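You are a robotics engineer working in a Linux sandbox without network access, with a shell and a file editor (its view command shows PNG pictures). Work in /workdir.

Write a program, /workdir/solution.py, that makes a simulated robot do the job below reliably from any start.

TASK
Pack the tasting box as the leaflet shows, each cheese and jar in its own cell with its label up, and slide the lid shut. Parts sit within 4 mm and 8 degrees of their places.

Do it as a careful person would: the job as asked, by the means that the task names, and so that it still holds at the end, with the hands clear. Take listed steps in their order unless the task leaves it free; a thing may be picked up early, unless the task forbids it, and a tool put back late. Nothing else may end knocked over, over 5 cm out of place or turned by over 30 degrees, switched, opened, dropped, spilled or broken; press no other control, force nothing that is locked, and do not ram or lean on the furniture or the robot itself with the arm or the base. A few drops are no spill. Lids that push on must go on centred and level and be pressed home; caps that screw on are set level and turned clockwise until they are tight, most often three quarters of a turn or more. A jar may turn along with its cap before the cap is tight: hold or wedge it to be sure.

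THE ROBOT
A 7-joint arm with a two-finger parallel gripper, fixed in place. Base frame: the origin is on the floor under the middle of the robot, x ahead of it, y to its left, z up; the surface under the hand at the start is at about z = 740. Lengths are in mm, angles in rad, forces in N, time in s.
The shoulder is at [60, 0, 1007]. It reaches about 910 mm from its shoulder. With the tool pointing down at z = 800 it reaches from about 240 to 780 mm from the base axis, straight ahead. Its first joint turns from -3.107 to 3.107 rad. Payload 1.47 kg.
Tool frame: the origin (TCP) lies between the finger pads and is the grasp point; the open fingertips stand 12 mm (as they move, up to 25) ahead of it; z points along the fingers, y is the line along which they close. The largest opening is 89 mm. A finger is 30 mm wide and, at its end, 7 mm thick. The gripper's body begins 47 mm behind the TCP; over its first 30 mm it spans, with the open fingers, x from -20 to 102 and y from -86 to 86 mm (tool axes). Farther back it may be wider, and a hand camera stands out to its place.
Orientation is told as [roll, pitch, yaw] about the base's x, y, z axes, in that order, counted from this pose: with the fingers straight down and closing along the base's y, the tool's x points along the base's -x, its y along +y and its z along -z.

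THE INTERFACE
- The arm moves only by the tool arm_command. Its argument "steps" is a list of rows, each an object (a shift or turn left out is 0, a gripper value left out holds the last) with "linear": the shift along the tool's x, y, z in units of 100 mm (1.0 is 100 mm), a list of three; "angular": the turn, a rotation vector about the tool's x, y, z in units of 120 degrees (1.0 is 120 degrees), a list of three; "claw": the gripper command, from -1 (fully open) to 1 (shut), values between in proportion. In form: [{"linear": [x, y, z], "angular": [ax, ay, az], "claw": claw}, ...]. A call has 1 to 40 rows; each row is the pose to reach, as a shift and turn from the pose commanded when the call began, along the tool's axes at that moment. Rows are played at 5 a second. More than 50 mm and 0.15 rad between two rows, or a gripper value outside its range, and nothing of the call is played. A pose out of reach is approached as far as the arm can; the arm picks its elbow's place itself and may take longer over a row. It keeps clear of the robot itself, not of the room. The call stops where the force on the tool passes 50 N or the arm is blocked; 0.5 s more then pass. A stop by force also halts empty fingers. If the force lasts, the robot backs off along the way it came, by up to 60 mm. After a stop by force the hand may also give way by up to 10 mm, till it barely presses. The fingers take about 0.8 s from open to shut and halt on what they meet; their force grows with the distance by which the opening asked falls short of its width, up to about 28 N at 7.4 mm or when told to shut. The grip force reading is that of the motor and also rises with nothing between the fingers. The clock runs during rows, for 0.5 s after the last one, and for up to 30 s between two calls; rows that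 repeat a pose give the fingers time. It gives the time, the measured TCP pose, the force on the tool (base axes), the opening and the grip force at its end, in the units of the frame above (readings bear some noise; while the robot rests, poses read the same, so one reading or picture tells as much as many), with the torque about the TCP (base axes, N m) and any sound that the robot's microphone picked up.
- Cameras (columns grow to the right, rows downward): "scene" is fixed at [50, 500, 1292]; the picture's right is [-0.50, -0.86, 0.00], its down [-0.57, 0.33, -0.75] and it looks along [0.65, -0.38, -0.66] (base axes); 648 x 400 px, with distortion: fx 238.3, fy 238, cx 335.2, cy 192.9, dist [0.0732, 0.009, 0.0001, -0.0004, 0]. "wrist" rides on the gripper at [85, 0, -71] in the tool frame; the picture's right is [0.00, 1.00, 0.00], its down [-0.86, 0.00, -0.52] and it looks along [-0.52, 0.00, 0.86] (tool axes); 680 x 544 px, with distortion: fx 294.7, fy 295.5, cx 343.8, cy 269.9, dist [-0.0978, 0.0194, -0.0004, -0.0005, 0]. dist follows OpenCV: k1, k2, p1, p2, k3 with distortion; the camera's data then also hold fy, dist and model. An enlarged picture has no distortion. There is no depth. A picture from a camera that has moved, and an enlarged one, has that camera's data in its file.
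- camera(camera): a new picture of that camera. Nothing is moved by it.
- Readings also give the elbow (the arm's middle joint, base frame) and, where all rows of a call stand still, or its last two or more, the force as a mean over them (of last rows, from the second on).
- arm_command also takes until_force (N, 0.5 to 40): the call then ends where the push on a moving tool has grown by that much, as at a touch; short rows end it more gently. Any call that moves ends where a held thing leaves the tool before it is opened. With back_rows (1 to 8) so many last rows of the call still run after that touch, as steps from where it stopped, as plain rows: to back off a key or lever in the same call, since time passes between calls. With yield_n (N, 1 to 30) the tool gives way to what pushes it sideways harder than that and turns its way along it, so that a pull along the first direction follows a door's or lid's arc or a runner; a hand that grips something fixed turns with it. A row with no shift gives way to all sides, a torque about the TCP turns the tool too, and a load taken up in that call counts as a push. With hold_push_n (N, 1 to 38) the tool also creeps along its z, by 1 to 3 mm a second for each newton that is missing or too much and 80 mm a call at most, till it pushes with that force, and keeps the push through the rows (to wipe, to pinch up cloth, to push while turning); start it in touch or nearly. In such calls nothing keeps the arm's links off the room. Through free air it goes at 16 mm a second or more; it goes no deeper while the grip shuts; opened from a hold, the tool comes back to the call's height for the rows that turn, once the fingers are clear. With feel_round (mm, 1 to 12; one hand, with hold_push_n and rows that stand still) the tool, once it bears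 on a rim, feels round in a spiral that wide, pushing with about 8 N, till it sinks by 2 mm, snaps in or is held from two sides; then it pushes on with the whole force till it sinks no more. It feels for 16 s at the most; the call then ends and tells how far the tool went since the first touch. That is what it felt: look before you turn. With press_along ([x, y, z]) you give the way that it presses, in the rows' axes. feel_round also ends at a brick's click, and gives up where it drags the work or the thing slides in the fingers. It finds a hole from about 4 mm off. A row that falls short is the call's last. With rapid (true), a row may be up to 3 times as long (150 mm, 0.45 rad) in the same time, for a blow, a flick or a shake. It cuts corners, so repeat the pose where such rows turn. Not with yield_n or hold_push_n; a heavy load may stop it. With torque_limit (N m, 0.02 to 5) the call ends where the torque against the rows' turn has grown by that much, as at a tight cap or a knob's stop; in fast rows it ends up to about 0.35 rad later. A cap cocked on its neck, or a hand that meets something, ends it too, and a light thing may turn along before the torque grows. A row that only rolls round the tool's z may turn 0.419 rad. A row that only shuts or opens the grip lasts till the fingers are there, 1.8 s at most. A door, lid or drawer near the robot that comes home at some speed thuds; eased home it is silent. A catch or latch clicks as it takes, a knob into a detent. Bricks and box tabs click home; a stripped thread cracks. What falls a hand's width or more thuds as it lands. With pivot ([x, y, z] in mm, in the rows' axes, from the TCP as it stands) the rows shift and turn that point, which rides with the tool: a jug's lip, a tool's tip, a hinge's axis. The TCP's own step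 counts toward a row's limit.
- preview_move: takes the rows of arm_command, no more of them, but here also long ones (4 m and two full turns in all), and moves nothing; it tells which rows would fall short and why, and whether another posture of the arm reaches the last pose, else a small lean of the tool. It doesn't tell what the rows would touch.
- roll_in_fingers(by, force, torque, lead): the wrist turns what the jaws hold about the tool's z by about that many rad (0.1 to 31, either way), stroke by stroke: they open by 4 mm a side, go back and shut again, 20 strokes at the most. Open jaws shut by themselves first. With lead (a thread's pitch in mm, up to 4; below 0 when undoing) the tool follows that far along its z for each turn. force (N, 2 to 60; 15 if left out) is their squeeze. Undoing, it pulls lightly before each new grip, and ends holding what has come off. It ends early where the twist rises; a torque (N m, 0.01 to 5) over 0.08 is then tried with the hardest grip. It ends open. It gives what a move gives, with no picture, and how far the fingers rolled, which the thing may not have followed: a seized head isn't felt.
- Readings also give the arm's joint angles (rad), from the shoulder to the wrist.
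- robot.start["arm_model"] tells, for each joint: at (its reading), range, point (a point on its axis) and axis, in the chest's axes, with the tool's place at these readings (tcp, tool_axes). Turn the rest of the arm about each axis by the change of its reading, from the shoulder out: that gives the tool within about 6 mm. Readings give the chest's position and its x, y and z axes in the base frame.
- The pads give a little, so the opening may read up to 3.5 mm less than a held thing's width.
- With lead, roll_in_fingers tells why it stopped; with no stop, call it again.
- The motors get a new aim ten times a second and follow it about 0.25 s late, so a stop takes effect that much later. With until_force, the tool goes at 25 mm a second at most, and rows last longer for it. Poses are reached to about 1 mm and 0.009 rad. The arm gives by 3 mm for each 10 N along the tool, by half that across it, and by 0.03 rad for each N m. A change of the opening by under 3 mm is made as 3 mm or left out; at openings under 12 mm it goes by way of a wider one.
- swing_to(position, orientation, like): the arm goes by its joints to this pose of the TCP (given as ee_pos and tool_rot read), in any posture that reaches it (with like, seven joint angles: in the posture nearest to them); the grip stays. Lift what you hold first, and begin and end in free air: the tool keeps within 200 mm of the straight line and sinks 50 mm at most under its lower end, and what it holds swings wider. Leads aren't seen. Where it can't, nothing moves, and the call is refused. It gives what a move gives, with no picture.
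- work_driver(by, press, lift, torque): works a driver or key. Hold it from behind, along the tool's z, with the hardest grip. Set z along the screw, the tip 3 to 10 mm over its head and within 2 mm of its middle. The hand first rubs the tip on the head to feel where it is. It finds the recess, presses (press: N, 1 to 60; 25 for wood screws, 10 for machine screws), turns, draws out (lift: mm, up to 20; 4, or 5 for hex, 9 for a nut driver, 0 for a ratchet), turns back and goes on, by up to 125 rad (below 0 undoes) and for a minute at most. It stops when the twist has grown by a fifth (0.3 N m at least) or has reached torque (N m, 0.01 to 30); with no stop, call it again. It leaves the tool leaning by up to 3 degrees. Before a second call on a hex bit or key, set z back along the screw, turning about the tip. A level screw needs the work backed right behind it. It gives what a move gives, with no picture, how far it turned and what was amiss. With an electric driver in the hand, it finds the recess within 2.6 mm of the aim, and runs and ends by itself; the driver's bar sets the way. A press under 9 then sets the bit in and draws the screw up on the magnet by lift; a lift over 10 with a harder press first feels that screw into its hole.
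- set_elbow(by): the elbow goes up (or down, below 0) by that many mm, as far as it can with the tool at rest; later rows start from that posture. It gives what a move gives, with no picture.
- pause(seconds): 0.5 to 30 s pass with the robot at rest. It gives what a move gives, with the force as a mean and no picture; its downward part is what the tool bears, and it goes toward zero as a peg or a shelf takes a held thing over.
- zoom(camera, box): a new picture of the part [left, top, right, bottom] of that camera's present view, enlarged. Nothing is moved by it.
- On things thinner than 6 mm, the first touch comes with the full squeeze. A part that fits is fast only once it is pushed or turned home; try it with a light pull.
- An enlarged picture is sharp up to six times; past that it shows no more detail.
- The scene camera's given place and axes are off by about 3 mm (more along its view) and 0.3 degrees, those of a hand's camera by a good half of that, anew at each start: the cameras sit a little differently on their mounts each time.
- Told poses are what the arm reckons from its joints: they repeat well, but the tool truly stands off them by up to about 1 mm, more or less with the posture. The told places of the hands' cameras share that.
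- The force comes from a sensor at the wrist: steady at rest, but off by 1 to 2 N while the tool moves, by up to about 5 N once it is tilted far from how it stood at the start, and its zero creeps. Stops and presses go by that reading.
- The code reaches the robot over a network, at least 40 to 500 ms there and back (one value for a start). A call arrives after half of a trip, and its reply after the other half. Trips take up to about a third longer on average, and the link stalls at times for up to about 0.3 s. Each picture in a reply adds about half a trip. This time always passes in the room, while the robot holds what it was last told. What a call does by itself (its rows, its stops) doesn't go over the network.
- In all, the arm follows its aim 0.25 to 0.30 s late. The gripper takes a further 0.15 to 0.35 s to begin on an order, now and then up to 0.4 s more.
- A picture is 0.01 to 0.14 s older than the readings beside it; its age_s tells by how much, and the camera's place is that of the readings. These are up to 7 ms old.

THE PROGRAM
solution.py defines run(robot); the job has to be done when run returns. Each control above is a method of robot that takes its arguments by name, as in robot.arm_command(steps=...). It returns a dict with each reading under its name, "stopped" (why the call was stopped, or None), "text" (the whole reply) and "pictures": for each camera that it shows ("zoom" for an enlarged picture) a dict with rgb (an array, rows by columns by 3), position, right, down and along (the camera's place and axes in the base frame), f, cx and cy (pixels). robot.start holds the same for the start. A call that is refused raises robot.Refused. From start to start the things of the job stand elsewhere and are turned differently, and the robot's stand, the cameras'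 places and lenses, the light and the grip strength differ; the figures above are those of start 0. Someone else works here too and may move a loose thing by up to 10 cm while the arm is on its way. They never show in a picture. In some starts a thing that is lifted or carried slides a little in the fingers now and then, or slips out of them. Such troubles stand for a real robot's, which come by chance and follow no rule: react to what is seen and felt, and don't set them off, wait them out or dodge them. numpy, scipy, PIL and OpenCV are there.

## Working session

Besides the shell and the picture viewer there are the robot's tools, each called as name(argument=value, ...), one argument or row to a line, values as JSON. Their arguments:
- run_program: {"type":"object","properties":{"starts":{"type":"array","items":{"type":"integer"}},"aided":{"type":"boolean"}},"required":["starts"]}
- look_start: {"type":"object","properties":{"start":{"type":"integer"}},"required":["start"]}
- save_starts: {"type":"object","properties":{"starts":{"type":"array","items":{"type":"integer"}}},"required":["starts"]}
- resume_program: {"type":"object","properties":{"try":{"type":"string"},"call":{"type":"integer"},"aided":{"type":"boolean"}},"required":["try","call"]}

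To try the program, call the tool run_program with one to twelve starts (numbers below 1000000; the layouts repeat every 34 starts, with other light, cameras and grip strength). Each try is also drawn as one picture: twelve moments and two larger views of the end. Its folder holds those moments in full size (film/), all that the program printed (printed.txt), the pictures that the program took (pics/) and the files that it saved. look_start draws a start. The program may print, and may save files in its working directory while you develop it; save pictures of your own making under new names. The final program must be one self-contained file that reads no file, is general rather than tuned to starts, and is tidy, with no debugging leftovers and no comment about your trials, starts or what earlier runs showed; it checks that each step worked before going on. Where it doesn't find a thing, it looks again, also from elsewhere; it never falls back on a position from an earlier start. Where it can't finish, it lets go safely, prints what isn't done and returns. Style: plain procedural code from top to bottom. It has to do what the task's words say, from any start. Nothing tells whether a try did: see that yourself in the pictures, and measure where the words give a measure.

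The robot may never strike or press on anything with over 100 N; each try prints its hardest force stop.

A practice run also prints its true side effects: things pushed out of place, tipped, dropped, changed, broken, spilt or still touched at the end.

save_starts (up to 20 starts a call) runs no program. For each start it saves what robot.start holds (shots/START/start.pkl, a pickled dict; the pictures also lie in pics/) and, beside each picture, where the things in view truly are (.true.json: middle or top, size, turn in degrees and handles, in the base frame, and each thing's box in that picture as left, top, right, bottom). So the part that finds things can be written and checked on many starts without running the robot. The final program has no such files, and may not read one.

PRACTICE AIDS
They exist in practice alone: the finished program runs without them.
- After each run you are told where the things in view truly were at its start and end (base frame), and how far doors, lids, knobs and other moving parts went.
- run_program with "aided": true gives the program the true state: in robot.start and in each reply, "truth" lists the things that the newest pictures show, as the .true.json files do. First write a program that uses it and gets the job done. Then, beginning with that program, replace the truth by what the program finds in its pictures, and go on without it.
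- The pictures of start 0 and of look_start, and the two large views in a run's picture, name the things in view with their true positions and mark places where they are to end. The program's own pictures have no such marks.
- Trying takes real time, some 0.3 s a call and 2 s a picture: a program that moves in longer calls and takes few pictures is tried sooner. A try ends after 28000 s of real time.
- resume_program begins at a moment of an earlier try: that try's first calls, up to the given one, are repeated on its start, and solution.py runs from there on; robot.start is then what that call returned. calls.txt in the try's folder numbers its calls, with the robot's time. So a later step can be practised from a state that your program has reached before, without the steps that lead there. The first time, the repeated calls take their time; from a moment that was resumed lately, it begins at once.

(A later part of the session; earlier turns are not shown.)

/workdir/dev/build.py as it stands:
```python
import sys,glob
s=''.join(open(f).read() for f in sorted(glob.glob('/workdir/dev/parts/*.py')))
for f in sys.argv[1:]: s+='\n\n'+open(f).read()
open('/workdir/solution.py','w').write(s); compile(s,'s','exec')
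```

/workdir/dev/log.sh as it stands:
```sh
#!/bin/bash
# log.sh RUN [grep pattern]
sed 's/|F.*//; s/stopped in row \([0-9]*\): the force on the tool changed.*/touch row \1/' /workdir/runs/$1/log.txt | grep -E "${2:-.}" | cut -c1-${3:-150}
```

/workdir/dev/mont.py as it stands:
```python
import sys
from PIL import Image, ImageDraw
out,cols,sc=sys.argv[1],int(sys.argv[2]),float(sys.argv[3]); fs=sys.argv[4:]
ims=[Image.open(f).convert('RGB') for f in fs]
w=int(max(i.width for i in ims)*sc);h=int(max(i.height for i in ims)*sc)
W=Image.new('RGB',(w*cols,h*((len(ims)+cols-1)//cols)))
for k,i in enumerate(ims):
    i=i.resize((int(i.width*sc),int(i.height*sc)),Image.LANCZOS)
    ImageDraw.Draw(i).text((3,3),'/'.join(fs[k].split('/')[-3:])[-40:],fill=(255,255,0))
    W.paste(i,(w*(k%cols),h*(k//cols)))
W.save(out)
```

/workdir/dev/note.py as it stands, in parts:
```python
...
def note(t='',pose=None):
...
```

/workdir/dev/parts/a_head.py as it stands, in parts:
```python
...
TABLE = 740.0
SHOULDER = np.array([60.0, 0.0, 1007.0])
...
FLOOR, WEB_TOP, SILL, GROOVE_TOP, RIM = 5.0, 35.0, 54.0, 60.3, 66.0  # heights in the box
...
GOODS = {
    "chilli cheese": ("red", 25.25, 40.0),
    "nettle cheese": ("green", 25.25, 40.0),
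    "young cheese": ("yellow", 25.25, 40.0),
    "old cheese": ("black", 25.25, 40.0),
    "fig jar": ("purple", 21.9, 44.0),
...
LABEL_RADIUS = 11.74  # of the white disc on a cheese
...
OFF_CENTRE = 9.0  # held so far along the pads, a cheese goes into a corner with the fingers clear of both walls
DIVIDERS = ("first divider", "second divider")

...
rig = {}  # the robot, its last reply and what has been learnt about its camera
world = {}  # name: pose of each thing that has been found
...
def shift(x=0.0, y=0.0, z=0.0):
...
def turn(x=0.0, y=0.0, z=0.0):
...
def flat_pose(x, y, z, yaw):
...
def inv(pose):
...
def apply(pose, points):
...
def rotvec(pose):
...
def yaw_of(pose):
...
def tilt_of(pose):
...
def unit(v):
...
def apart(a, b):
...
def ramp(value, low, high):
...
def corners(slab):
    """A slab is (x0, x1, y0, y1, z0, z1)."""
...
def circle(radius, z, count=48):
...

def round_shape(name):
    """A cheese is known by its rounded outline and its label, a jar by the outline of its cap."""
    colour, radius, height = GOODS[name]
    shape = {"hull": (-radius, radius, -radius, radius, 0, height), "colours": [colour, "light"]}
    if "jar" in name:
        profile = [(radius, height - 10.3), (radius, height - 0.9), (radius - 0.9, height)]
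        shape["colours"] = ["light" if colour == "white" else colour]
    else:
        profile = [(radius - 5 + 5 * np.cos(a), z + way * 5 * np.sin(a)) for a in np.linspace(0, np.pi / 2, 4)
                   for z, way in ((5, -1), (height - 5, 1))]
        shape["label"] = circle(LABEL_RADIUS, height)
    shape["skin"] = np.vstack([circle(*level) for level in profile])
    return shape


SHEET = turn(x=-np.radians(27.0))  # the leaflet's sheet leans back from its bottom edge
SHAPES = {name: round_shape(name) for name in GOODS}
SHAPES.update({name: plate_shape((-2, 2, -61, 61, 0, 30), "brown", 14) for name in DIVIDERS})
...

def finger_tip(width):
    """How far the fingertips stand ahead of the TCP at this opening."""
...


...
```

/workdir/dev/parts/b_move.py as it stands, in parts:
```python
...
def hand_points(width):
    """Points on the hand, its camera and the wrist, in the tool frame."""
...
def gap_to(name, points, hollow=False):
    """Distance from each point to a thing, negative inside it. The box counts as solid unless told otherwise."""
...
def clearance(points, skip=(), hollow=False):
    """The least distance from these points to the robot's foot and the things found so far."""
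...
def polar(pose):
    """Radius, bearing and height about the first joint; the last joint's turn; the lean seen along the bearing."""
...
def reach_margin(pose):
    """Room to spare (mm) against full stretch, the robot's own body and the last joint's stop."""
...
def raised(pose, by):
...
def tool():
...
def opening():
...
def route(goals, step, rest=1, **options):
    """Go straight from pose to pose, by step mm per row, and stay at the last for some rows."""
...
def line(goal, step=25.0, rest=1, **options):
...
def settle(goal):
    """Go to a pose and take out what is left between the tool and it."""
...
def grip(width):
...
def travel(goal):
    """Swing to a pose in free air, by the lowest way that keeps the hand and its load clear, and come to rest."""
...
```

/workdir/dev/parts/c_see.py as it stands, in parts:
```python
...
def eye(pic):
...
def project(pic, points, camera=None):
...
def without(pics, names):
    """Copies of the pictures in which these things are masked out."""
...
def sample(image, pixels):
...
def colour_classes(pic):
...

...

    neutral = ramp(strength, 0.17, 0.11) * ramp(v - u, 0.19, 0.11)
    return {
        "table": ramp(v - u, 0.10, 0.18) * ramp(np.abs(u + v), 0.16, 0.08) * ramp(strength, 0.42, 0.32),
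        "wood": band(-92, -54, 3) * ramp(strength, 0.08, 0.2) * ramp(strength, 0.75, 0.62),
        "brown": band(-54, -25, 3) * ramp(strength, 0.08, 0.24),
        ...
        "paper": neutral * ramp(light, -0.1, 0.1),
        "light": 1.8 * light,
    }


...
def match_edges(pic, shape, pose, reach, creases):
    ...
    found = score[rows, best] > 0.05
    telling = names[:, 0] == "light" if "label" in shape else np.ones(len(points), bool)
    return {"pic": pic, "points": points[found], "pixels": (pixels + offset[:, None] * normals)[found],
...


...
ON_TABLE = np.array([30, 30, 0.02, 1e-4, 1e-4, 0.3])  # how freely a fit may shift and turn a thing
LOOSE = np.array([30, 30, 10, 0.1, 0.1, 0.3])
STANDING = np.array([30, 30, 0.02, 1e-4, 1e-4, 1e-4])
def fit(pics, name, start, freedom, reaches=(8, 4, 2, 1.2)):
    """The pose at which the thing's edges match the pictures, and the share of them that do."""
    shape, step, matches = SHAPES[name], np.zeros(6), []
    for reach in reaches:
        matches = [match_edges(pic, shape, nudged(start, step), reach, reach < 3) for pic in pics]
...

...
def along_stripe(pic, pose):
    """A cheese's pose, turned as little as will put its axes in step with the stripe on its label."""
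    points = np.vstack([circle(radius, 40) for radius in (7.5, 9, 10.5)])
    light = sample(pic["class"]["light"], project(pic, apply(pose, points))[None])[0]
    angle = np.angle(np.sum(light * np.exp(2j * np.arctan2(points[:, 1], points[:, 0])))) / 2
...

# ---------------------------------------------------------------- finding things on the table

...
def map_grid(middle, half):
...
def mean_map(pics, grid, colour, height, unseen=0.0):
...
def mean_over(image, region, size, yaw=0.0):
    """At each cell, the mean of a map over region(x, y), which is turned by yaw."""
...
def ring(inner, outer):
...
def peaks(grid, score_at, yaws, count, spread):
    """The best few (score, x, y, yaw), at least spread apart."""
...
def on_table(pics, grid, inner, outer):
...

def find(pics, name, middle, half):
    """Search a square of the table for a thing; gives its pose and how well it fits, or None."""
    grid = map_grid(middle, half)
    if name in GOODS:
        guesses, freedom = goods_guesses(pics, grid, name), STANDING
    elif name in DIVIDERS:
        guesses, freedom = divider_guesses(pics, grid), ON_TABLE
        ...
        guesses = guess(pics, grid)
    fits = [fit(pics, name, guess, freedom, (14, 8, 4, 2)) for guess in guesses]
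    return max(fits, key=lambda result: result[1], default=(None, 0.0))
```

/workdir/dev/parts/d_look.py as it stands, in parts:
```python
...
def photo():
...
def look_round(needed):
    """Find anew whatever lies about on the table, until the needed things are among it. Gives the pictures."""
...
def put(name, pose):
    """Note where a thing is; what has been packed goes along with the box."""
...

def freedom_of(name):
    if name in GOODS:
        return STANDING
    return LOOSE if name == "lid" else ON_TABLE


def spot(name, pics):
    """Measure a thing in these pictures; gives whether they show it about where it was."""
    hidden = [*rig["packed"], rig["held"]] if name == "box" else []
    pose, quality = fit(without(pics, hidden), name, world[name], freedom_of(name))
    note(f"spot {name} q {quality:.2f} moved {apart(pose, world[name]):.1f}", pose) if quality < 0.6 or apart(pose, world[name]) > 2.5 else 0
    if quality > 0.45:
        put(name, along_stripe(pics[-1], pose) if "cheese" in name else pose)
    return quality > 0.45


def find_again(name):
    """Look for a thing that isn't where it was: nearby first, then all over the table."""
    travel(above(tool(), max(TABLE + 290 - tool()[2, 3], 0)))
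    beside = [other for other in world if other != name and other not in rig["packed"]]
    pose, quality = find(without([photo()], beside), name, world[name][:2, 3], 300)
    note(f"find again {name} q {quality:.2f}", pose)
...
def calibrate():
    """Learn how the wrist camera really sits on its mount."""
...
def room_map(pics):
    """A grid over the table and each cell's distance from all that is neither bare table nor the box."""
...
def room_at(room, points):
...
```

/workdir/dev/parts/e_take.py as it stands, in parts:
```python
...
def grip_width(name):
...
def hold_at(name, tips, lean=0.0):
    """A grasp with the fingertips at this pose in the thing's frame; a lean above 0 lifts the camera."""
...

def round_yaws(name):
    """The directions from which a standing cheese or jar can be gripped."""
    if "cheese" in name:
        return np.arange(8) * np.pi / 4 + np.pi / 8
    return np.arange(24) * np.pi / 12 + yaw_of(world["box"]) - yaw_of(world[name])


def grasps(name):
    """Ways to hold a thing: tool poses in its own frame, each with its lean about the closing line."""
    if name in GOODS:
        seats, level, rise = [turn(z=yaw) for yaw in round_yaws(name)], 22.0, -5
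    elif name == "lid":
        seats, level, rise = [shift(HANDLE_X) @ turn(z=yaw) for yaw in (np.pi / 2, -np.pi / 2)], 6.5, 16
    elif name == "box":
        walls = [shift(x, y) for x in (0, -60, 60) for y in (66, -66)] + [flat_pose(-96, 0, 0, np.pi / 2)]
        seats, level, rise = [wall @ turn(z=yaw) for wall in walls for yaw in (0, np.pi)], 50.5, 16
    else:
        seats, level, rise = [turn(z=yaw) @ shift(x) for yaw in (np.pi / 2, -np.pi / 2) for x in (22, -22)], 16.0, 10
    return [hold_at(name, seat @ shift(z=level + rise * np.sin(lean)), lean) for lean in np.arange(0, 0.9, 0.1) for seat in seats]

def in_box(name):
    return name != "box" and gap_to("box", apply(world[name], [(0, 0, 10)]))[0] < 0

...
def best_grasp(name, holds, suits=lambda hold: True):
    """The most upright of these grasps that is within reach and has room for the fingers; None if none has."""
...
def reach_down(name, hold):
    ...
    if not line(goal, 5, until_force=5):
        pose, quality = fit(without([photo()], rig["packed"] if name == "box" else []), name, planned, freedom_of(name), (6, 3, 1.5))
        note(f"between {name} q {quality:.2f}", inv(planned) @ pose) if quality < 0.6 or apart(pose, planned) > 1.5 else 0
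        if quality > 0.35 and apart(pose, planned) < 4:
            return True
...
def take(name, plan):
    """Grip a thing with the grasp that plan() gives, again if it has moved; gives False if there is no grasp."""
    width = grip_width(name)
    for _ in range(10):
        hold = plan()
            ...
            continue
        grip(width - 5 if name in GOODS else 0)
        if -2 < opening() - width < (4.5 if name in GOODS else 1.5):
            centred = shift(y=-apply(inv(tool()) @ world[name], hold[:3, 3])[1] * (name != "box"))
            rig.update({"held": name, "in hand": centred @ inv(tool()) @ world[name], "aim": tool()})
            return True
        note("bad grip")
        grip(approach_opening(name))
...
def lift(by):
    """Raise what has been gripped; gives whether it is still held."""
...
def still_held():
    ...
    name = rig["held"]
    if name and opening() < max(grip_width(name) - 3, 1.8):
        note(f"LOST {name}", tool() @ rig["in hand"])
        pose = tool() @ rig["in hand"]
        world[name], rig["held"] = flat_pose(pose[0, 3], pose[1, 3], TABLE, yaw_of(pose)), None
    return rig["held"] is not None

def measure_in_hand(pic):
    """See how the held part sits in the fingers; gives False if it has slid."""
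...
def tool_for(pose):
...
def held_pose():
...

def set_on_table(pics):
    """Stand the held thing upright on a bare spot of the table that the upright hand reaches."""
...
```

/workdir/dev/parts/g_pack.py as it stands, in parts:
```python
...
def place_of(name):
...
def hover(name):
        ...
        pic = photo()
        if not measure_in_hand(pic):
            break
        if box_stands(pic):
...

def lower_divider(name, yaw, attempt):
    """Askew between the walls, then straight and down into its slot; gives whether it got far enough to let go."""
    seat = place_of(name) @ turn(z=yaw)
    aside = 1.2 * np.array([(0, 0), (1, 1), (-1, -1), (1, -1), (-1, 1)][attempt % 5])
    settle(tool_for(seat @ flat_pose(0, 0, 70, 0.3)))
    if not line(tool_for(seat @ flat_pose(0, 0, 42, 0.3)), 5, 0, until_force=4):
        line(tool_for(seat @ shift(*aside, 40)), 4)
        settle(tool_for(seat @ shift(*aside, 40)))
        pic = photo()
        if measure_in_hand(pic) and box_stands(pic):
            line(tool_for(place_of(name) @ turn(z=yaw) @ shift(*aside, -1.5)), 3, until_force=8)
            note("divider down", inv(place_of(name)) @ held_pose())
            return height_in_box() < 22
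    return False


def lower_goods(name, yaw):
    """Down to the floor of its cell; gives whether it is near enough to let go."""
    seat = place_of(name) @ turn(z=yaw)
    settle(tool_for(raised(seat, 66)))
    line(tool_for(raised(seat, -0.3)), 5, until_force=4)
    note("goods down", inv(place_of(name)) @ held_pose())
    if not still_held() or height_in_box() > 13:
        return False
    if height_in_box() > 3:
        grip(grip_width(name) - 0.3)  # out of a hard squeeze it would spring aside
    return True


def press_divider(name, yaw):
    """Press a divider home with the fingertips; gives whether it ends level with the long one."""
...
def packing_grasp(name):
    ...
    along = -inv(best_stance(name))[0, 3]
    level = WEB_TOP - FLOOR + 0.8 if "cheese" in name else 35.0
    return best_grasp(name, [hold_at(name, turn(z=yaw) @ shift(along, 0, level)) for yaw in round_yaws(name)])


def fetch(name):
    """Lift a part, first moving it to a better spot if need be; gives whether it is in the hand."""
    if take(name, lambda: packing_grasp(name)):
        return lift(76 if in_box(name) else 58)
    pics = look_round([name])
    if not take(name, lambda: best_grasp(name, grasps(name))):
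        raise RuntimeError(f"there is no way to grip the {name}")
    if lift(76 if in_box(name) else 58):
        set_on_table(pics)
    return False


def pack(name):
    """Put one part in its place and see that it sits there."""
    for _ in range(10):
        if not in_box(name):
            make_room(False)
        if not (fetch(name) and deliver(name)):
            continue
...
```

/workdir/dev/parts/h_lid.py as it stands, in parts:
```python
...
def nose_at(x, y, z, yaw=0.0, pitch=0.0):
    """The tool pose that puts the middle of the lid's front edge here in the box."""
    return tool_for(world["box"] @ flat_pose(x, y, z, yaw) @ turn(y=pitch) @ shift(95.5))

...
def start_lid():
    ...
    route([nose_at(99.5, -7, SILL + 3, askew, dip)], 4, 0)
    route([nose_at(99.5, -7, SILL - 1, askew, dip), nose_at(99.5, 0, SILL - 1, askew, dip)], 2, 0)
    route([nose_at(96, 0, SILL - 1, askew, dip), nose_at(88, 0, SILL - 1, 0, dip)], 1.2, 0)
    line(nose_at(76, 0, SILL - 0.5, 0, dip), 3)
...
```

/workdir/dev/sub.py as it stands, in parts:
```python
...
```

```bash
cd /workdir; dev/log.sh 017_start29 | tail -n +12; echo; dev/log.sh 017_start7 | tail -n +14 | cut -c1-120
```

```text
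[127] in hand second divider q 0.50 shift [-0.6 -0.6 -0. ] turn [-0.   0.   0.6]  
[131] divider down ([-0.2, -0.3, 0.2], [-0.18, 0.0, -179.88]) 
[136] sits second divider q 0.83 ([-0.4, -0.3, 0.0], [-0.0, 0.0, -179.66]) 
[136] take chilli cheese [560.18, 0.93, 793.87, 0.25, -0.0, -0.0]  
[148] between chilli cheese q 0.00 ([0.0, -0.0, 0.0], [-0.0, 0.0, 0.0]) 
[148] missed chilli cheese  
[150] take chilli cheese [561.21, 0.93, 793.88, 0.11, -0.0, -0.0]  
[154] spot chilli cheese q 0.00 moved 0.0 ([399.6, 458.0, 740.0], [0.0, -0.0, -8.06]) 
[156] find again chilli cheese q 0.88 ([484.6, 502.9, 740.0], [-0.0, 0.0, 0.0]) 
[156] take chilli cheese [666.2, 0.86, 793.87, 2.67, -0.0, 0.0]  
[197] goods down ([-0.4, -0.2, 0.2], [-0.08, -0.09, -67.58]) 
[201] sits chilli cheese q 0.88 ([-1.1, 0.5, 0.0], [0.0, -0.0, -67.42]) 
[201] take nettle cheese [461.33, 1.06, 793.87, 0.12, -0.0, -0.0]  
[219] stop stopped in row 6: the held thing left the tool; the commanded pose is now the measured one  
[219] LOST nettle cheese ([287.8, 412.1, 798.3], [0.11, -0.17, 10.14]) 
[219] take nettle cheese [462.24, 1.06, 793.87, 0.29, 0.0, 0.0]  
[222] spot nettle cheese q 0.29 moved 3.4 ([284.4, 412.3, 740.0], [0.0, 0.0, 10.14]) 
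[225] find again nettle cheese q 0.83 ([273.1, 414.1, 740.0], [-0.0, 0.0, -0.0]) 
[225] take nettle cheese [456.76, 1.09, 793.87, 0.08, -0.0, 0.0]  
[251] in hand nettle cheese q 0.79 shift [ 1.2  0.4 -0. ] turn [ 0.  0. -0.]  
[260] stop touch row 15
[260] goods down ([1.0, -0.9, 3.9], [-0.11, -0.26, -22.59]) 
[265] sits nettle cheese q 0.85 ([-1.3, -1.1, 0.0], [-0.0, -0.0, -22.37]) 
[284] take fig jar [710.33, 0.85, 784.85, 0.13, 0.01, -0.1]  
[327] stop touch row 7
[327] set down ([430.4, 461.0, 739.8], [0.08, -0.19, 0.85]) 
[331] take fig jar [590.67, 0.89, 798.47, 0.08, 0.0, 0.0]  
[355] in hand fig jar q 0.85 shift [-1.1  0.1 -0. ] turn [-0.  0.  0.]  
[361] stop touch row 15
[361] goods down ([0.5, 0.3, 0.2], [-0.03, -0.04, 35.11]) 
[365] sits fig jar q 0.83 ([-0.1, 0.6, 0.0], [0.0, -0.0, 35.23]) 
[365] take young cheese [306.74, 0.65, 793.87, -0.25, -0.0, 0.0]  
[370] take young cheese [307.71, 0.65, 793.87, -0.02, -0.0, -0.0]  
[398] stop touch row 15
[398] goods down ([-0.2, -0.3, 0.1], [0.0, 0.0, 22.35]) 
[401] sits young cheese q 0.83 ([-0.5, 0.7, 0.0], [-0.0, -0.0, 22.44]) 
[401] take old cheese [440.9, 0.83, 793.86, 0.35, 0.0, -0.0]  
[420] stop stopped in row 12: the held thing left the tool; the commanded pose is now the measured one  
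[420] LOST old cheese ([345.8, 127.0, 813.9], [0.02, 0.05, -7.68]) 
[420] take old cheese [321.68, 0.41, 793.87, -0.16, 0.0, 0.0]  
[425] spot old cheese q 0.00 moved 0.0 ([345.8, 127.0, 740.0], [0.0, 0.0, -7.68]) 
[427] find again old cheese q 0.35 ([182.7, 47.6, 740.0], [0.0, -0.0, 0.0]) 
[444] found old cheese 0.23 ([897.9, 533.9, 740.0], [0.0, 0.0, 0.0]) 
[463] found old cheese 0.23 ([174.8, 1.0, 740.0], [-0.0, 0.0, -0.0]) 
[492] found old cheese 0.06 ([765.6, 766.4, 740.0], [0.0, -0.0, -0.0]) 
FAILED not to be seen: old cheese
[492] state  

[160] pressed ([0.4, -0.7, 0.0], [-0.12, 0.11, 0.06]) 
[163] spot box q 0.99 moved 2.8 ([638.4, 88.2, 740.0], [0.0, 0.0, -109.43]) 
[163] sits second divider q 0.82 ([0.1, -0.5, 0.0], [-0.0, 0.0, 179.68]) 
[163] take chilli cheese [634.52, 0.93, 793.87, 0.24, 0.0, -0.0]  
[178] bad grip  
[182] take chilli cheese [633.35, 0.94, 793.87, -0.36, 0.0, -0.0]  
[217] goods down ([0.4, 0.7, -0.0], [-0.06, -0.14, 112.85]) 
[221] sits chilli cheese q 0.88 ([-0.4, -0.2, 0.0], [-0.0, 0.0, 112.62]) 
[221] take nettle cheese [460.05, 0.73, 793.86, -0.34, -0.0, -0.0]  
[227] take nettle cheese [458.38, 0.72, 793.87, 0.09, -0.0, -0.0]  
[261] goods down ([0.0, 0.3, 1.6], [0.15, -0.07, -22.74]) 
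[265] sits nettle cheese q 0.38 ([-2.8, -0.9, 0.0], [-0.0, 0.0, -22.58]) 
[268] sits nettle cheese q 0.85 ([-1.8, -0.1, 0.0], [-0.0, 0.0, -22.62]) 
[268] take fig jar [443.6, 0.33, 798.46, 0.12, -0.0, 0.0]  
[302] goods down ([-0.5, 0.0, 0.2], [-0.06, 0.11, 64.25]) 
[306] sits fig jar q 0.81 ([-1.7, -0.8, 0.0], [0.0, -0.0, 64.41]) 
[322] take young cheese [775.7, 0.66, 782.56, -0.27, -0.08, -0.29]  
[366] stop touch row 7
[366] set down ([520.4, 464.3, 739.7], [0.01, -0.31, 2.42]) 
[371] take young cheese [660.54, 0.79, 793.87, -0.35, 0.0, 0.0]  
[404] goods down ([-0.4, 0.8, -0.0], [0.03, 0.2, 22.52]) 
[408] sits young cheese q 0.67 ([-0.7, 0.5, 0.0], [-0.0, 0.0, 22.49]) 
[408] take old cheese [361.07, 0.06, 793.87, 0.33, -0.0, 0.0]  
[442] stop touch row 15
[442] goods down ([1.0, -0.4, -0.2], [0.01, 0.27, 112.68]) 
[446] sits old cheese q 0.88 ([0.4, -0.6, 0.0], [-0.0, 0.0, 112.58]) 
[458] take mustard jar [763.52, 1.0, 782.94, -0.03, -0.01, -0.3]  
[500] stop touch row 7
[500] set down ([413.4, 554.4, 740.1], [-0.03, 0.16, -0.54]) 
[504] take mustard jar [656.94, 1.0, 798.47, -0.03, 0.0, 0.0]  
[537] goods down ([-0.0, -0.8, -0.2], [-0.2, 0.12, 33.24]) 
[541] sits mustard jar q 0.81 ([-0.6, -0.8, 0.0], [-0.0, 0.0, 33.48]) 
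[544] sits chilli cheese q 0.56 ([-0.7, -0.2, 0.0], [0.0, 0.0, 112.62]) 
[544] sits nettle cheese q 0.88 ([-1.6, -0.3, 0.0], [-0.0, -0.0, -22.62]) 
[544] sits young cheese q 0.19 ([-1.1, 0.6, 0.0], [0.0, 0.0, 22.49]) 
[544] sits old cheese q 0.88 ([0.1, -1.0, 0.0], [0.0, 0.0, 112.58]) 
[544] sits fig jar q 0.89 ([-1.8, -0.9, 0.0], [-0.0, -0.0, 64.41]) 
[544] sits mustard jar q 0.83 ([-0.6, -0.9, 0.0], [-0.0, 0.0, 33.48]) 
[544] take lid [500.55, -0.35, 785.08, -1.19, 0.08, 0.07]  
[576] stop touch row 8
[576] laid ([0.4, -0.8, 0.2], [-0.11, 0.16, 0.31]) 
[581] take lid [574.94, 0.04, 837.51, -0.18, 0.0, -0.0]  
[605] nose ([99.3, -6.5, 75.6], [-0.02, -0.2, 4.79]) 
[622] entry push 2.55 held down 0.127  
[630] spot box q 0.98 moved 23.5 ([646.2, 110.2, 740.0], [0.01, 0.01, -110.03]) 
[633] find again box q 0.94 ([646.4, 110.7, 740.0], [0.0, 0.0, -110.12]) 
[641] stop touch row 8
[641] laid ([-0.7, -0.5, 1.8], [-0.13, 0.33, 0.37]) 
[646] take lid [583.81, 0.08, 837.49, -0.23, -0.0, -0.0]  
[672] nose ([98.9, -7.5, 75.1], [0.35, -0.37, 5.32]) 
[689] entry push 0.25 held down -0.006  
[701] stop touch row 4
[701] laid ([-0.2, 0.2, 8.9], [-0.16, 0.38, 0.06]) 
[705] take lid [583.62, 0.08, 837.49, -0.24, -0.0, -0.0]  
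[724] nose ([99.7, -7.4, 74.4], [0.24, -0.44, 5.11]) 
[742] entry push -0.26 held down 0.184  
[758] lid q 0.96 ([3.6, 0.1, 54.0], [-0.0, -0.0, -0.13]) 
done ['young cheese']
```

```bash
cd /workdir && for s in 3 9; do dev/log.sh 017_start$s "down|sits|hand|stop|lid|spot box" 110| grep -v take| head -44; echo; done
```

```text
[53] spot box q 0.97 moved 3.5 ([601.8, 137.4, 740.0], [-0.0, 0.0, -97.1]) 
[58] spot box q 0.99 moved 3.3 ([599.5, 135.0, 740.0], [-0.0, 0.0, -97.11]) 
[62] spot box q 0.93 moved 3.0 ([601.6, 132.8, 740.0], [-0.0, 0.0, -97.08]) 
[89] in hand first divider q 0.60 shift [-0.   2.7 -0. ] turn [ 0.  -0.  -2.2]  
[102] in hand first divider q 0.00 shift [ 0. -0.  0.] turn [ 0.  0. -0.]  
[105] stop touch row 12
[105] divider down ([-0.6, 0.8, 14.4], [-0.17, 0.0, 179.8]) 
[117] sits first divider q 0.84 ([-0.4, -0.5, 0.0], [0.0, 0.0, 179.98]) 
[155] in hand second divider q 0.60 shift [-0.9  0.4 -0. ] turn [ 0.  -0.  -0.4]  
[159] stop touch row 12
[159] divider down ([-0.0, -0.6, 13.4], [0.0, 0.0, -179.75]) 
[171] spot box q 0.95 moved 2.8 ([607.3, 136.6, 740.0], [0.0, 0.0, -97.39]) 
[171] sits second divider q 0.80 ([0.4, -0.9, 0.0], [-0.0, 0.0, 179.11]) 
[204] stop touch row 15
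[204] goods down ([-0.8, -0.9, 0.1], [0.03, 0.24, 67.77]) 
[208] sits chilli cheese q 0.88 ([-0.6, -1.9, 0.0], [-0.0, 0.0, 67.54]) 
[245] goods down ([-0.0, 1.0, 0.0], [0.11, 0.13, -22.35]) 
[249] sits nettle cheese q 0.65 ([-1.0, -0.2, 0.0], [-0.0, 0.0, -22.33]) 
[282] goods down ([-0.0, -0.4, 0.0], [0.06, 0.2, 52.0]) 
[286] sits fig jar q 0.86 ([-0.8, -1.0, 0.0], [0.0, -0.0, 52.13]) 
[319] goods down ([-0.5, 0.3, 0.0], [0.22, -0.09, 22.18]) 
[323] sits young cheese q 0.67 ([-1.0, -0.1, 0.0], [-0.0, 0.0, 22.4]) 
[357] goods down ([-0.1, 0.2, -0.2], [-0.19, 0.18, 112.53]) 
[361] sits old cheese q 0.85 ([-0.7, -0.5, 0.0], [-0.0, 0.0, 112.39]) 
[388] stop touch row 15
[388] goods down ([-0.5, 0.2, -0.0], [0.08, 0.07, 52.19]) 
[392] sits mustard jar q 0.72 ([-0.7, -0.3, 0.0], [-0.0, 0.0, 52.29]) 
[395] sits chilli cheese q 0.69 ([-1.1, -1.6, 0.0], [-0.0, 0.0, 67.54]) 
[395] sits nettle cheese q 0.85 ([-1.0, 0.2, 0.0], [-0.0, -0.0, -22.33]) 
[395] sits young cheese q 0.83 ([-1.3, -0.1, 0.0], [-0.0, 0.0, 22.4]) 
[395] sits old cheese q 0.73 ([-0.7, -0.4, 0.0], [-0.0, 0.0, 112.39]) 
[395] sits fig jar q 0.80 ([-0.9, -1.2, 0.0], [-0.0, -0.0, 52.13]) 
[395] sits mustard jar q 0.80 ([-0.8, -0.3, 0.0], [-0.0, 0.0, 52.29]) 
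[400] spot lid q 1.00 moved 2.8 ([419.0, -28.4, 751.5], [8.57, -1.53, 89.89]) 
[427] stop touch row 8
[471] entry push 0.07 held down 0.145  
[486] lid q 0.99 ([3.5, -0.1, 54.0], [-0.0, -0.0, -0.03]) 

[38] spot box q 0.51 moved 2.8 ([418.7, 145.3, 740.1], [0.0, -0.0, 78.72]) 
[50] spot box q 0.64 moved 4.3 ([418.7, 149.7, 740.1], [0.0, -0.0, 78.75]) 
[54] spot box q 0.50 moved 1.9 ([416.8, 149.8, 740.1], [0.01, -0.0, 78.74]) 
[72] in hand first divider q 0.60 shift [0.5 1.1 0. ] turn [-0.   0.  -0.7]  
[84] in hand first divider q 0.50 shift [-0.5  0.3  0. ] turn [-0.   0.  -0.3]  
[87] stop touch row 11
[87] divider down ([0.2, -0.1, 14.6], [0.11, 0.23, 0.11]) 
[99] sits first divider q 0.84 ([-0.3, 0.3, 0.0], [-0.0, -0.0, -0.08]) 
[118] in hand second divider q 0.60 shift [0.9 2.4 0. ] turn [ 0.  0. -2.]  
[129] in hand second divider q 0.50 shift [-0.9 -1.6 -0. ] turn [-0.  -0.   1.5]  
[132] stop touch row 11
[132] divider down ([0.9, 0.1, 14.7], [-0.0, 0.23, -0.5]) 
[144] sits second divider q 0.80 ([0.5, 0.8, 0.0], [0.0, 0.0, 1.89]) 
[201] stop touch row 15
[201] goods down ([-0.2, 0.8, -0.2], [-0.04, 0.2, -112.91]) 
[205] sits chilli cheese q 0.88 ([0.5, 1.3, 0.0], [-0.0, 0.0, -112.66]) 
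[235] goods down ([0.9, -0.6, 0.1], [0.29, 0.06, -157.42]) 
[240] sits nettle cheese q 0.88 ([0.5, 0.6, 0.0], [-0.0, 0.0, -157.46]) 
[273] goods down ([0.4, 0.3, 0.2], [0.08, 0.16, -153.28]) 
[277] sits fig jar q 0.96 ([1.2, 1.3, 0.0], [-0.0, 0.0, -153.42]) 
[310] goods down ([0.1, -0.1, 0.3], [0.1, -0.04, 158.01]) 
[314] sits young cheese q 0.69 ([0.9, 0.6, 0.0], [-0.0, 0.0, 157.83]) 
[346] goods down ([0.1, -0.3, 0.4], [-0.02, 0.06, -67.61]) 
[350] sits old cheese q 0.88 ([-0.1, 0.9, 0.0], [-0.0, 0.0, -67.52]) 
[377] goods down ([0.8, 0.1, 0.2], [0.11, 0.14, -138.91]) 
[381] sits mustard jar q 0.72 ([1.8, 1.0, 0.0], [-0.0, -0.0, -138.91]) 
[383] sits chilli cheese q 0.88 ([0.3, 1.4, 0.0], [-0.0, 0.0, -112.66]) 
[383] sits nettle cheese q 0.85 ([0.9, 1.6, 0.0], [-0.0, 0.0, -157.46]) 
[383] sits young cheese q 0.85 ([0.4, 0.2, 0.0], [-0.0, 0.0, 157.83]) 
[383] sits old cheese q 0.88 ([-0.1, 0.9, 0.0], [-0.0, 0.0, -67.52]) 
[383] sits fig jar q 0.96 ([1.2, 1.2, 0.0], [-0.0, -0.0, -153.42]) 
[383] sits mustard jar q 0.85 ([1.3, 1.1, 0.0], [0.0, -0.0, -138.91]) 
[390] spot lid q 0.98 moved 5.2 ([344.7, -161.1, 749.4], [-8.25, 0.02, 156.5]) 
[423] stop touch row 8
[470] entry push -0.51 held down 0.157  
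[484] lid q 0.96 ([3.6, -0.2, 54.0], [0.0, -0.0, -0.08]) 
```

```bash
cd /workdir
python3 dev/pics.py 017_start3 0,0,680,544 3 450 76 89 102; cp dev/m.png dev/a.png; python3 dev/pics.py 017_start29 0,0,680,544 3 450 222 425 427; python3 dev/mont.py dev/m.png 1 1 dev/a.png dev/m.png
```

```text
(no output)
```

View /workdir/dev/m.png

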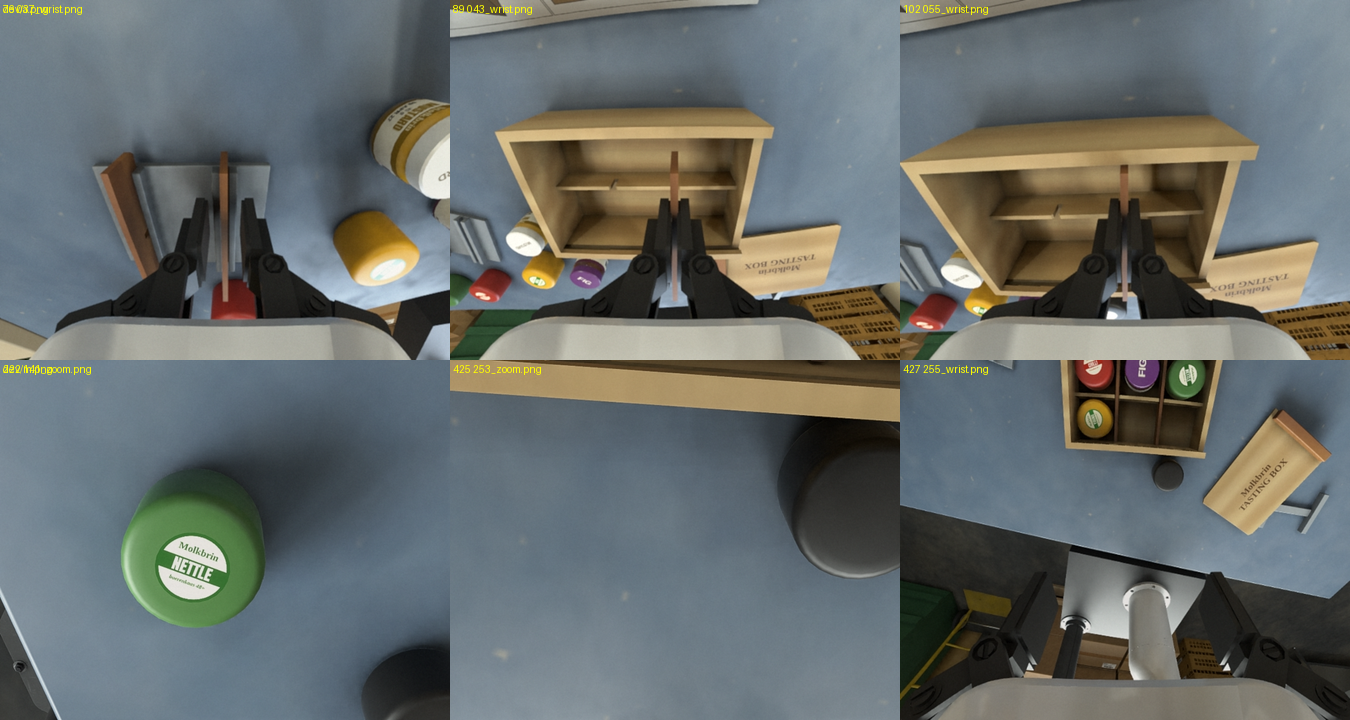

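```bash
cd /workdir && python3 - <<'E'
exec(open('/workdir/dev/sub.py').read())
redo('a_head','round_shape','''
def round_shape(name):
    """A cheese is known by its rounded outline and its label, a jar by its cap; once fallen, by its whole outline."""
    colour, radius, height = GOODS[name]
    shape = {"hull": (-radius, radius, -radius, radius, 0, height), "colours": [colour, "pale"]}
    if "jar" in name:
        profile = [(radius, height - 10.3), (radius, height - 0.9), (radius - 0.9, height)]
        foot = [(radius - 2, 0), (radius + 0.5, 3), (radius + 0.5, 28)]
        shape["colours"] = ["light" if colour == "white" else colour]
    else:
        profile, foot = [(radius - 5 + 5 * np.cos(a), z + way * 5 * np.sin(a)) for a in np.linspace(0, np.pi / 2, 4)
                         for z, way in ((5, -1), (height - 5, 1))], []
        shape["label"] = circle(LABEL_RADIUS, height)
    shape["skin"] = np.vstack([circle(*level) for level in profile])
    shape["fallen"] = {"skin": np.vstack([circle(*level) for level in profile + foot]), "colours": ["solid"]}
    return shape
''')
sub('a_head','''def finger_tip(width):''','''def middle_of(name, pose):
    return apply(pose, (0, 0, SHAPES[name]["hull"][5] / 2))


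def fallen(name, pose):
    return name in GOODS and tilt_of(pose) > 0.8


def finger_tip(width):''')
sub('c_see','''    return {
        "table": ramp(v - u, 0.10, 0.18) * ramp(np.abs(u + v), 0.16, 0.08) * ramp(strength, 0.42, 0.32),
''','''    bare = ramp(v - u, 0.10, 0.18) * ramp(np.abs(u + v), 0.16, 0.08) * ramp(strength, 0.42, 0.32)
    return {
        "table": bare,
        "solid": 1 - bare,
''')
sub('c_see','''        "light": 1.8 * light,
''','''        "light": 1.8 * light,
        "pale": 1.5 * log[..., 2],
''')
sub('c_see','''names[:, 0] == "light" if "label" in shape''','''names[:, 0] == "pale" if "label" in shape''')
sub('c_see','''light = sample(pic["class"]["light"], project''','''light = sample(pic["class"]["pale"], project''')
sub('c_see','''    shape, step, matches = SHAPES[name], np.zeros(6), []
''','''    shape, step, matches = SHAPES[name]["fallen"] if fallen(name, start) else SHAPES[name], np.zeros(6), []
''')
sub('c_see','''# ---------------------------------------------------------------- finding things on the table''',
'''def top_mark(pics, name, pose):
    """How plainly a jar's cap or a cheese's label shows at the top end of this pose; little if that end is hidden."""
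    colour, radius, height = GOODS[name]
    marks = []
    for pic in pics:
        def mean(image, points):
            return sample(image, project(pic, apply(pose, points))[None]).mean()

        origin, band = apply(inv(pose), eye(pic)[:3, 3]), circle(radius, height - 5)
        facing = origin[2] > height + 0.2 * np.linalg.norm(origin)
        band = band[np.sum(unit(band * (1, 1, 0)) * unit(origin - band), axis=1) > 0.3]
        if mean(pic["seen"], circle(radius, height)) < 0.7:
            continue
        if "jar" in name and (facing or len(band)):
            marks.append(mean(pic["class"]["paper" if colour == "white" else colour], circle(17, height) if facing else band))
        elif facing:
            marks.append(mean(pic["class"]["pale"], circle(8.5, height)) - mean(pic["class"]["pale"], circle(17, height)))
    return np.mean(marks) if marks else 0.25


def fit_fallen(pics, name, starts):
    """Fit a cheese or jar that lies or stands on its head, and tell its ends apart."""
    fits = [fit(pics, name, start, ON_TABLE if tilt_of(start) < 2.4 else STANDING, (14, 8, 4, 2)) for start in starts]
    pose, quality = max(fits, key=lambda result: result[1])
    flipped = pose @ shift(z=GOODS[name][2]) @ turn(y=np.pi)
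    return max(pose, flipped, key=lambda way: top_mark(pics, name, way)), quality


def fallen_poses(name, x, y):
    """A cheese or jar on its head, and on its side in several directions."""
    half = GOODS[name][2] / 2
    lying = [flat_pose(x, y, TABLE + 23, yaw) @ turn(y=np.pi / 2) for yaw in np.arange(6) * np.pi / 6]
    return [pose @ shift(z=-half) for pose in (shift(x, y, TABLE + half) @ turn(y=np.pi), *lying)]


# ---------------------------------------------------------------- finding things on the table''')
sub('c_see','''def find(pics, name, middle, half):''','''def find_fallen(pics, name, middle, half):
    """Search for a cheese or jar that may have tumbled."""
    grid = map_grid(middle, half)
    solid, colour = mean_map(pics, grid, "solid", 23), GOODS[name][0]
    own = mean_map(pics, grid, "paper" if colour == "white" else colour, 23)
    score = mean_over(solid, ring(0, 22), 60) - 0.6 * mean_over(solid, ring(36, 50), 60)
    score *= on_table(pics, grid, 35, 70) * (0.6 + 0.4 * ramp(mean_over(own, ring(0, 30), 60), 0.02, 0.15))
    fits = [fit_fallen(pics, name, fallen_poses(name, x, y)) for s, x, y, _ in peaks(grid, lambda yaw: score, [0], 3, 30) if s > 0.3]
    fits = [(pose, quality) for pose, quality in fits if "jar" in name
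            or mean_map(pics, map_grid(middle_of(name, pose), 12), colour, 23).mean() > 0.3]
    return max(fits, key=lambda result: result[1], default=(None, 0.0))


def find(pics, name, middle, half):''')
sub('c_see','''    fits = [fit(pics, name, guess, freedom, (14, 8, 4, 2)) for guess in guesses]
    return max''','''    fits = [fit(pics, name, guess, freedom, (14, 8, 4, 2)) for guess in guesses]
    if name in GOODS and name in world and max([0] + [quality for pose, quality in fits]) < 0.7:
        fits += [(pose, quality) for pose, quality in [find_fallen(pics, name, middle, half)] if quality > 0.45]
    return max''')
redo('d_look','spot','''
def spot(name, pics):
    """Measure a thing in these pictures; gives whether they show it about where it was."""
    if fallen(name, world[name]):
        pose, quality = fit_fallen(pics, name, [world[name]])
    else:
        hidden = [*rig["packed"], rig["held"]] if name == "box" else []
        pose, quality = fit(without(pics, hidden), name, world[name], freedom_of(name))
        if "cheese" in name:
            pose = along_stripe(pics[-1], pose)
    note(f"spot {name} q {quality:.2f} moved {apart(pose, world[name]):.1f}", pose) if quality < 0.6 or apart(pose, world[name]) > 2.5 else 0
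    if quality > 0.45:
        put(name, pose)
    return quality > 0.45
''')
redo('d_look','freedom_of','''
def freedom_of(name):
    if name in GOODS and abs(tilt_of(world[name]) - np.pi / 2) > 0.8:
        return STANDING
    return LOOSE if name == "lid" and tilt_of(world[name]) > 0.001 else ON_TABLE
''')
redo('e_take','round_yaws','''
def round_yaws(name):
    """The directions from which a cheese or jar can be gripped."""
    top = world[name][:3, 2]
    if abs(top[2]) < 0.7:
        return np.arctan2(top[1], top[0]) + np.array([0, np.pi])
    if "cheese" in name and top[2] > 0:
        return yaw_of(world[name]) + np.arange(8) * np.pi / 4 + np.pi / 8
    return yaw_of(world["box"]) + np.arange(24) * np.pi / 12


def round_grasps(name, leans, yaws):
    """Grasps of a cheese or jar round its middle."""
    seats = [inv(world[name]) @ flat_pose(*middle_of(name, world[name]), yaw) for yaw in yaws]
    return [hold_at(name, seat @ shift(-4 * np.sin(lean), 0, -4 * np.cos(lean)), lean) for lean in leans for seat in seats]
''')
sub('e_take','''    if name in GOODS:
        seats, level, rise = [turn(z=yaw) for yaw in round_yaws(name)], 22.0, -5
    elif name == "lid":''','''    leans = np.arange(0, 0.9, 0.1)
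    if name in GOODS:
        return round_grasps(name, leans, round_yaws(name))
    if name == "lid":''')
sub('e_take','for lean in np.arange(0, 0.9, 0.1) for seat in seats]','for lean in leans for seat in seats]')
sub('e_take','''apply(world[name], [(0, 0, 10)]))[0] < 0''','''middle_of(name, world[name])) < 0''')
sub('e_take','apart(pose, planned) < 4','apart(pose, planned) < 5')
sub('e_take','''        grip(width - 5 if name in GOODS else 0)
        if -2 < opening() - width < (4.5 if name in GOODS else 1.5):
            centred = shift(y=-apply(inv(tool()) @ world[name], hold[:3, 3])[1] * (name != "box"))
            rig.update({"held": name, "in hand": centred @ inv(tool()) @ world[name], "aim": tool()})
            return True
''','''        grip(width - 6.5 if name in GOODS else 0)
        if -2 < opening() - width < (4.5 if name in GOODS else 1.5):
            if name in GOODS and opening() < width + 1.2:
                grip(opening() - 2.2)  # firm enough; a harder squeeze would flip it if it slipped
            off = inv(world[name] @ hold) @ tool()  # the pads square the thing up, except along their faces
            hold = hold @ shift(off[0, 3], 0, off[2, 3]) @ turn(y=rotvec(off)[1])
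            rig.update({"held": name, "in hand": inv(hold), "aim": tool()})
            return True
''')
sub('e_take','if name and opening() < max(grip_width(name) - 3, 1.8):','if name and (opening() < 1.8 or rig["now"]["finger_force"] < 1.5):')
sub('e_take','''        pose = tool() @ rig["in hand"]
        world[name], rig["held"] = flat_pose(pose[0, 3], pose[1, 3], TABLE, yaw_of(pose)), None''','''        world[name], rig["held"] = flat_pose(*held_pose()[:2, 3], TABLE, yaw_of(held_pose())), None''')
redo('e_take','measure_in_hand','''
def sits_in_hand(pic):
    """Whether a held cheese or jar still sits in the fingers as it was gripped."""
    start = pic["tool"] @ rig["in hand"]
    pose, quality = fit([pic], rig["held"], start, STANDING, (8, 4, 2, 1))
    note(f"in hand {rig['held']} q {quality:.2f} shift {(inv(pic['tool']) @ pose - rig['in hand'])[:3, 3].round(1)}") if quality < 0.6 or apart(pose, start) > 1.2 else 0
    return quality > 0.5 and apart(pose, start) < 2.5
''')
redo('e_take','set_on_table','''
def table_places(name, attitude, pics):
    """Poses of the held thing in this attitude on bare spots of the table, the nearest and handiest first."""
    room, shape = room_map(pics), SHAPES[name]
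    points = apply(attitude, shape["fallen"]["skin"] if name in GOODS else corners(shape["hull"]))
    attitude = shift(*-points.mean(0)[:2], -points[:, 2].min()) @ attitude
    spots = np.dstack([room[0], np.full(room[0].shape[:2], TABLE)])[::6, ::6].reshape(-1, 3)
    radius = np.hypot(*(spots[:, :2] - SHOULDER[:2]).T)
    free = np.minimum(room_at(room, spots), gap_to("box", spots)) - np.hypot(*shape["hull"][1:4:2])
    cost = np.linalg.norm(spots - held_pose()[:3, 3], axis=1) - 4 * np.minimum(free, 40)
    for k in np.argsort(cost):
        if free[k] > 15 and 320 < radius[k] < 650:
            places = [flat_pose(*spots[k], yaw) @ attitude for yaw in np.arange(24) * np.pi / 12]
            outward = unit(spots[k, :2] - SHOULDER[:2])
            yield from sorted(places, key=lambda pose: -pose[:2, 2] @ outward if abs(pose[2, 2]) < 0.7
                              else abs(polar(tool_for(pose))[3]))[:9]


def set_on_table(pics, attitude=np.eye(4)):
    """Put the held thing down where the hand can take it again; what hasn't come upright yet needs room for that."""
    name, points = rig["held"], hand_points(opening() + 14)
    for place in itertools.islice(table_places(name, attitude, pics), 4000):
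        goal = tool_for(place)
        poses = [goal, raised(goal, 60)]
        if fallen(name, place):
            top = place[:2, 2] if abs(place[2, 2]) < 0.7 else place[:2, 3] - SHOULDER[:2]
            poses.append(hold_at(name, flat_pose(*middle_of(name, place), np.arctan2(-top[1], -top[0])), RIGHTING_LEAN)[1])
        if all(reach_margin(pose) > 10 for pose in poses) and all(clearance(apply(pose, points), [name]) > 12 for pose in poses):
            travel(raised(goal, 56))
            if still_held():
                line(raised(goal, 16), 12, 0)
                line(raised(goal, -3), 3, until_force=3)
            if still_held():
                note("set down", held_pose())
                let_go(place)
            return
    raise RuntimeError(f"there is no room to set down the {name}")
''')
sub('a_head','''DIVIDERS = (''','''RIGHTING_LEAN, RIGHTING_TURN = -0.5, 1.3  # a fallen thing is gripped at this lean and turned past its tipping point
DIVIDERS = (''')
sub('g_pack','''        if not measure_in_hand(pic):
            break''','''        if name in GOODS and not sits_in_hand(pic):
            break''')
redo('g_pack','lower_divider','''
def lower_divider(name, yaw, attempt):
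    """Askew between the walls, then straight and down into its slot; gives whether it got far enough to let go.

    As it straightens it centres the loose box on itself, so only the slot's place along the box has to be aimed at.
    """
    seat = place_of(name) @ turn(z=yaw)
    settle(tool_for(seat @ flat_pose(0, 0, 70, 0.42)))
    if line(tool_for(seat @ flat_pose(0, 0, 44, 0.42)), 5, 0, until_force=4):
        return False
    line(tool_for(raised(seat, 42)), 4)
    if not spot("box", [photo()]):
        return False
    aside = (0, 1.3, -1.3)[attempt % 3]
    seat = place_of(name) @ shift(aside, (inv(place_of(name)) @ held_pose())[1, 3]) @ turn(z=yaw)
    settle(tool_for(raised(seat, 41)))
    line(tool_for(raised(seat, -1.5)), 3, until_force=8)
    note("divider down", inv(place_of(name)) @ held_pose())
    return still_held() and height_in_box() < 27
''')
redo('g_pack','lower_goods','''
def lower_goods(name, yaw):
    """Down to the floor of its cell, or till the fingertips reach the dividers; gives whether it may be let go.

    A cheese then slides the last bit down between the opening pads.
    """
    seat = place_of(name) @ turn(z=yaw)
    tips = apply(tool_for(seat), (0, 0, finger_tip(opening())))[2] - TABLE
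    height = max(WEB_TOP + 0.8 - tips, -0.3)
    settle(tool_for(raised(seat, 68)))
    line(tool_for(raised(seat, height)), 5, until_force=4)
    note("goods down", inv(place_of(name)) @ held_pose())
    return still_held() and height_in_box() < height + 12
''')
sub('g_pack','''    level = WEB_TOP - FLOOR + 0.8 if "cheese" in name else 35.0
    return best_grasp(name, [hold_at(name, turn(z=yaw) @ shift(along, 0, level)) for yaw in round_yaws(name)])
''','''    level = 33.5 if "jar" in name else WEB_TOP - FLOOR + 0.8 if in_box(name) else 21.0
    seats = [turn(z=yaw - yaw_of(world[name])) @ shift(along, 0, level) for yaw in round_yaws(name)]
    return None if fallen(name, world[name]) else best_grasp(name, [hold_at(name, seat) for seat in seats])


def righting_grasp(name):
    """A grasp of a fallen cheese or jar from which a turn of the wrist brings its top end up."""
    yaws = [yaw for yaw in round_yaws(name) if world[name][:2, 2] @ (np.cos(yaw), np.sin(yaw)) < 0.5]
    return best_grasp(name, round_grasps(name, [RIGHTING_LEAN], yaws)) if fallen(name, world[name]) else None
''')
redo('g_pack','fetch','''
def fetch(name):
    """Lift a part for packing; gives False if it first had to be turned over or moved to a better spot."""
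    if take(name, lambda: packing_grasp(name)):
        return lift(76 if in_box(name) else 58)
    pics = look_round([name])
    righting = take(name, lambda: righting_grasp(name))
    if not righting and packing_grasp(name) is not None:
        return False
    if not righting and not take(name, lambda: best_grasp(name, grasps(name))):
        raise RuntimeError(f"there is no way to grip the {name}")
    attitude = tool() @ turn(y=RIGHTING_TURN * righting) @ rig["in hand"]
    if lift(76 if in_box(name) else 58):
        set_on_table(pics, attitude)
    if righting:
        find_again(name)
    return False
''')
sub('g_pack','for _ in range(10):','for _ in range(14):')
sub('h_lid','flat_pose(x, y, z, yaw) @ turn(y=pitch) @ shift(95.5))','flat_pose(x, y, z, yaw) @ turn(-0.7 * pitch, pitch) @ shift(95.5))')
sub('h_lid','''    route([nose_at(99.5, -7, SILL - 1, askew, dip), nose_at(99.5, 0, SILL - 1, askew, dip)], 2, 0)
    route([nose_at(96, 0, SILL - 1, askew, dip), nose_at(88, 0, SILL - 1, 0, dip)], 1.2, 0)''','''    route([nose_at(99.5, -7, SILL - 1.8, askew, dip), nose_at(99.5, 0, SILL - 1.8, askew, dip)], 2, 0)
    route([nose_at(96, 0, SILL - 1.8, askew, dip), nose_at(88, 0, SILL - 1.5, 0, dip)], 1.2, 0)''')
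E
cat > dev/x8.py <<'E'
def _run(robot):
    begin(robot)
    look_round(["box","leaflet"])
    calibrate()
    for name in NAMES:
      try:
        for k in range(2):
            pics=look_round([name])
            yaws=[y for y in round_yaws(name) if world[name][:2,2]@(np.cos(y),np.sin(y))>-0.5]
            if not take(name,lambda:best_grasp(name,round_grasps(name,[RIGHTING_LEAN],[y for y in round_yaws(name) if world[name][:2,2]@(np.cos(y),np.sin(y))>-0.5]))):
                note('no grasp'); break
            att=tool()@turn(y=RIGHTING_TURN)@rig['in hand']
            if lift(58):
                global fallen
                keep=fallen; fallen=lambda n,p:False
                # camera outward so that the next toppling grasp is possible
                places=table_places(name,att,pics); pts=hand_points(60)
                for p in places:
                    for yaw in np.arange(24)*np.pi/12:
                        m=middle_of(name,p); q=shift(*m)@turn(z=yaw)@shift(*-m)@p; g=tool_for(q)
                        if abs(polar(g)[3])<.3 and 380<polar(g)[0]<470 and clearance(apply(g,pts),[name])>30: break
                    else: continue
                    break
                fallen=keep
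                travel(raised(g,56)); line(raised(g,16),12,0); line(raised(g,-3),3,until_force=3); let_go(q)
            find_again(name)
        note('NOW RIGHT '+name,world[name])
        for k in range(5):
            if not fallen(name,world[name]): break
            fetch(name)
        note('done '+name,world[name])
      except RuntimeError as e: note('FAILED '+str(e))
NAMES=sorted(GOODS)
E
python3 dev/build.py dev/note.py dev/x8.py
```

```text
(no output)
```

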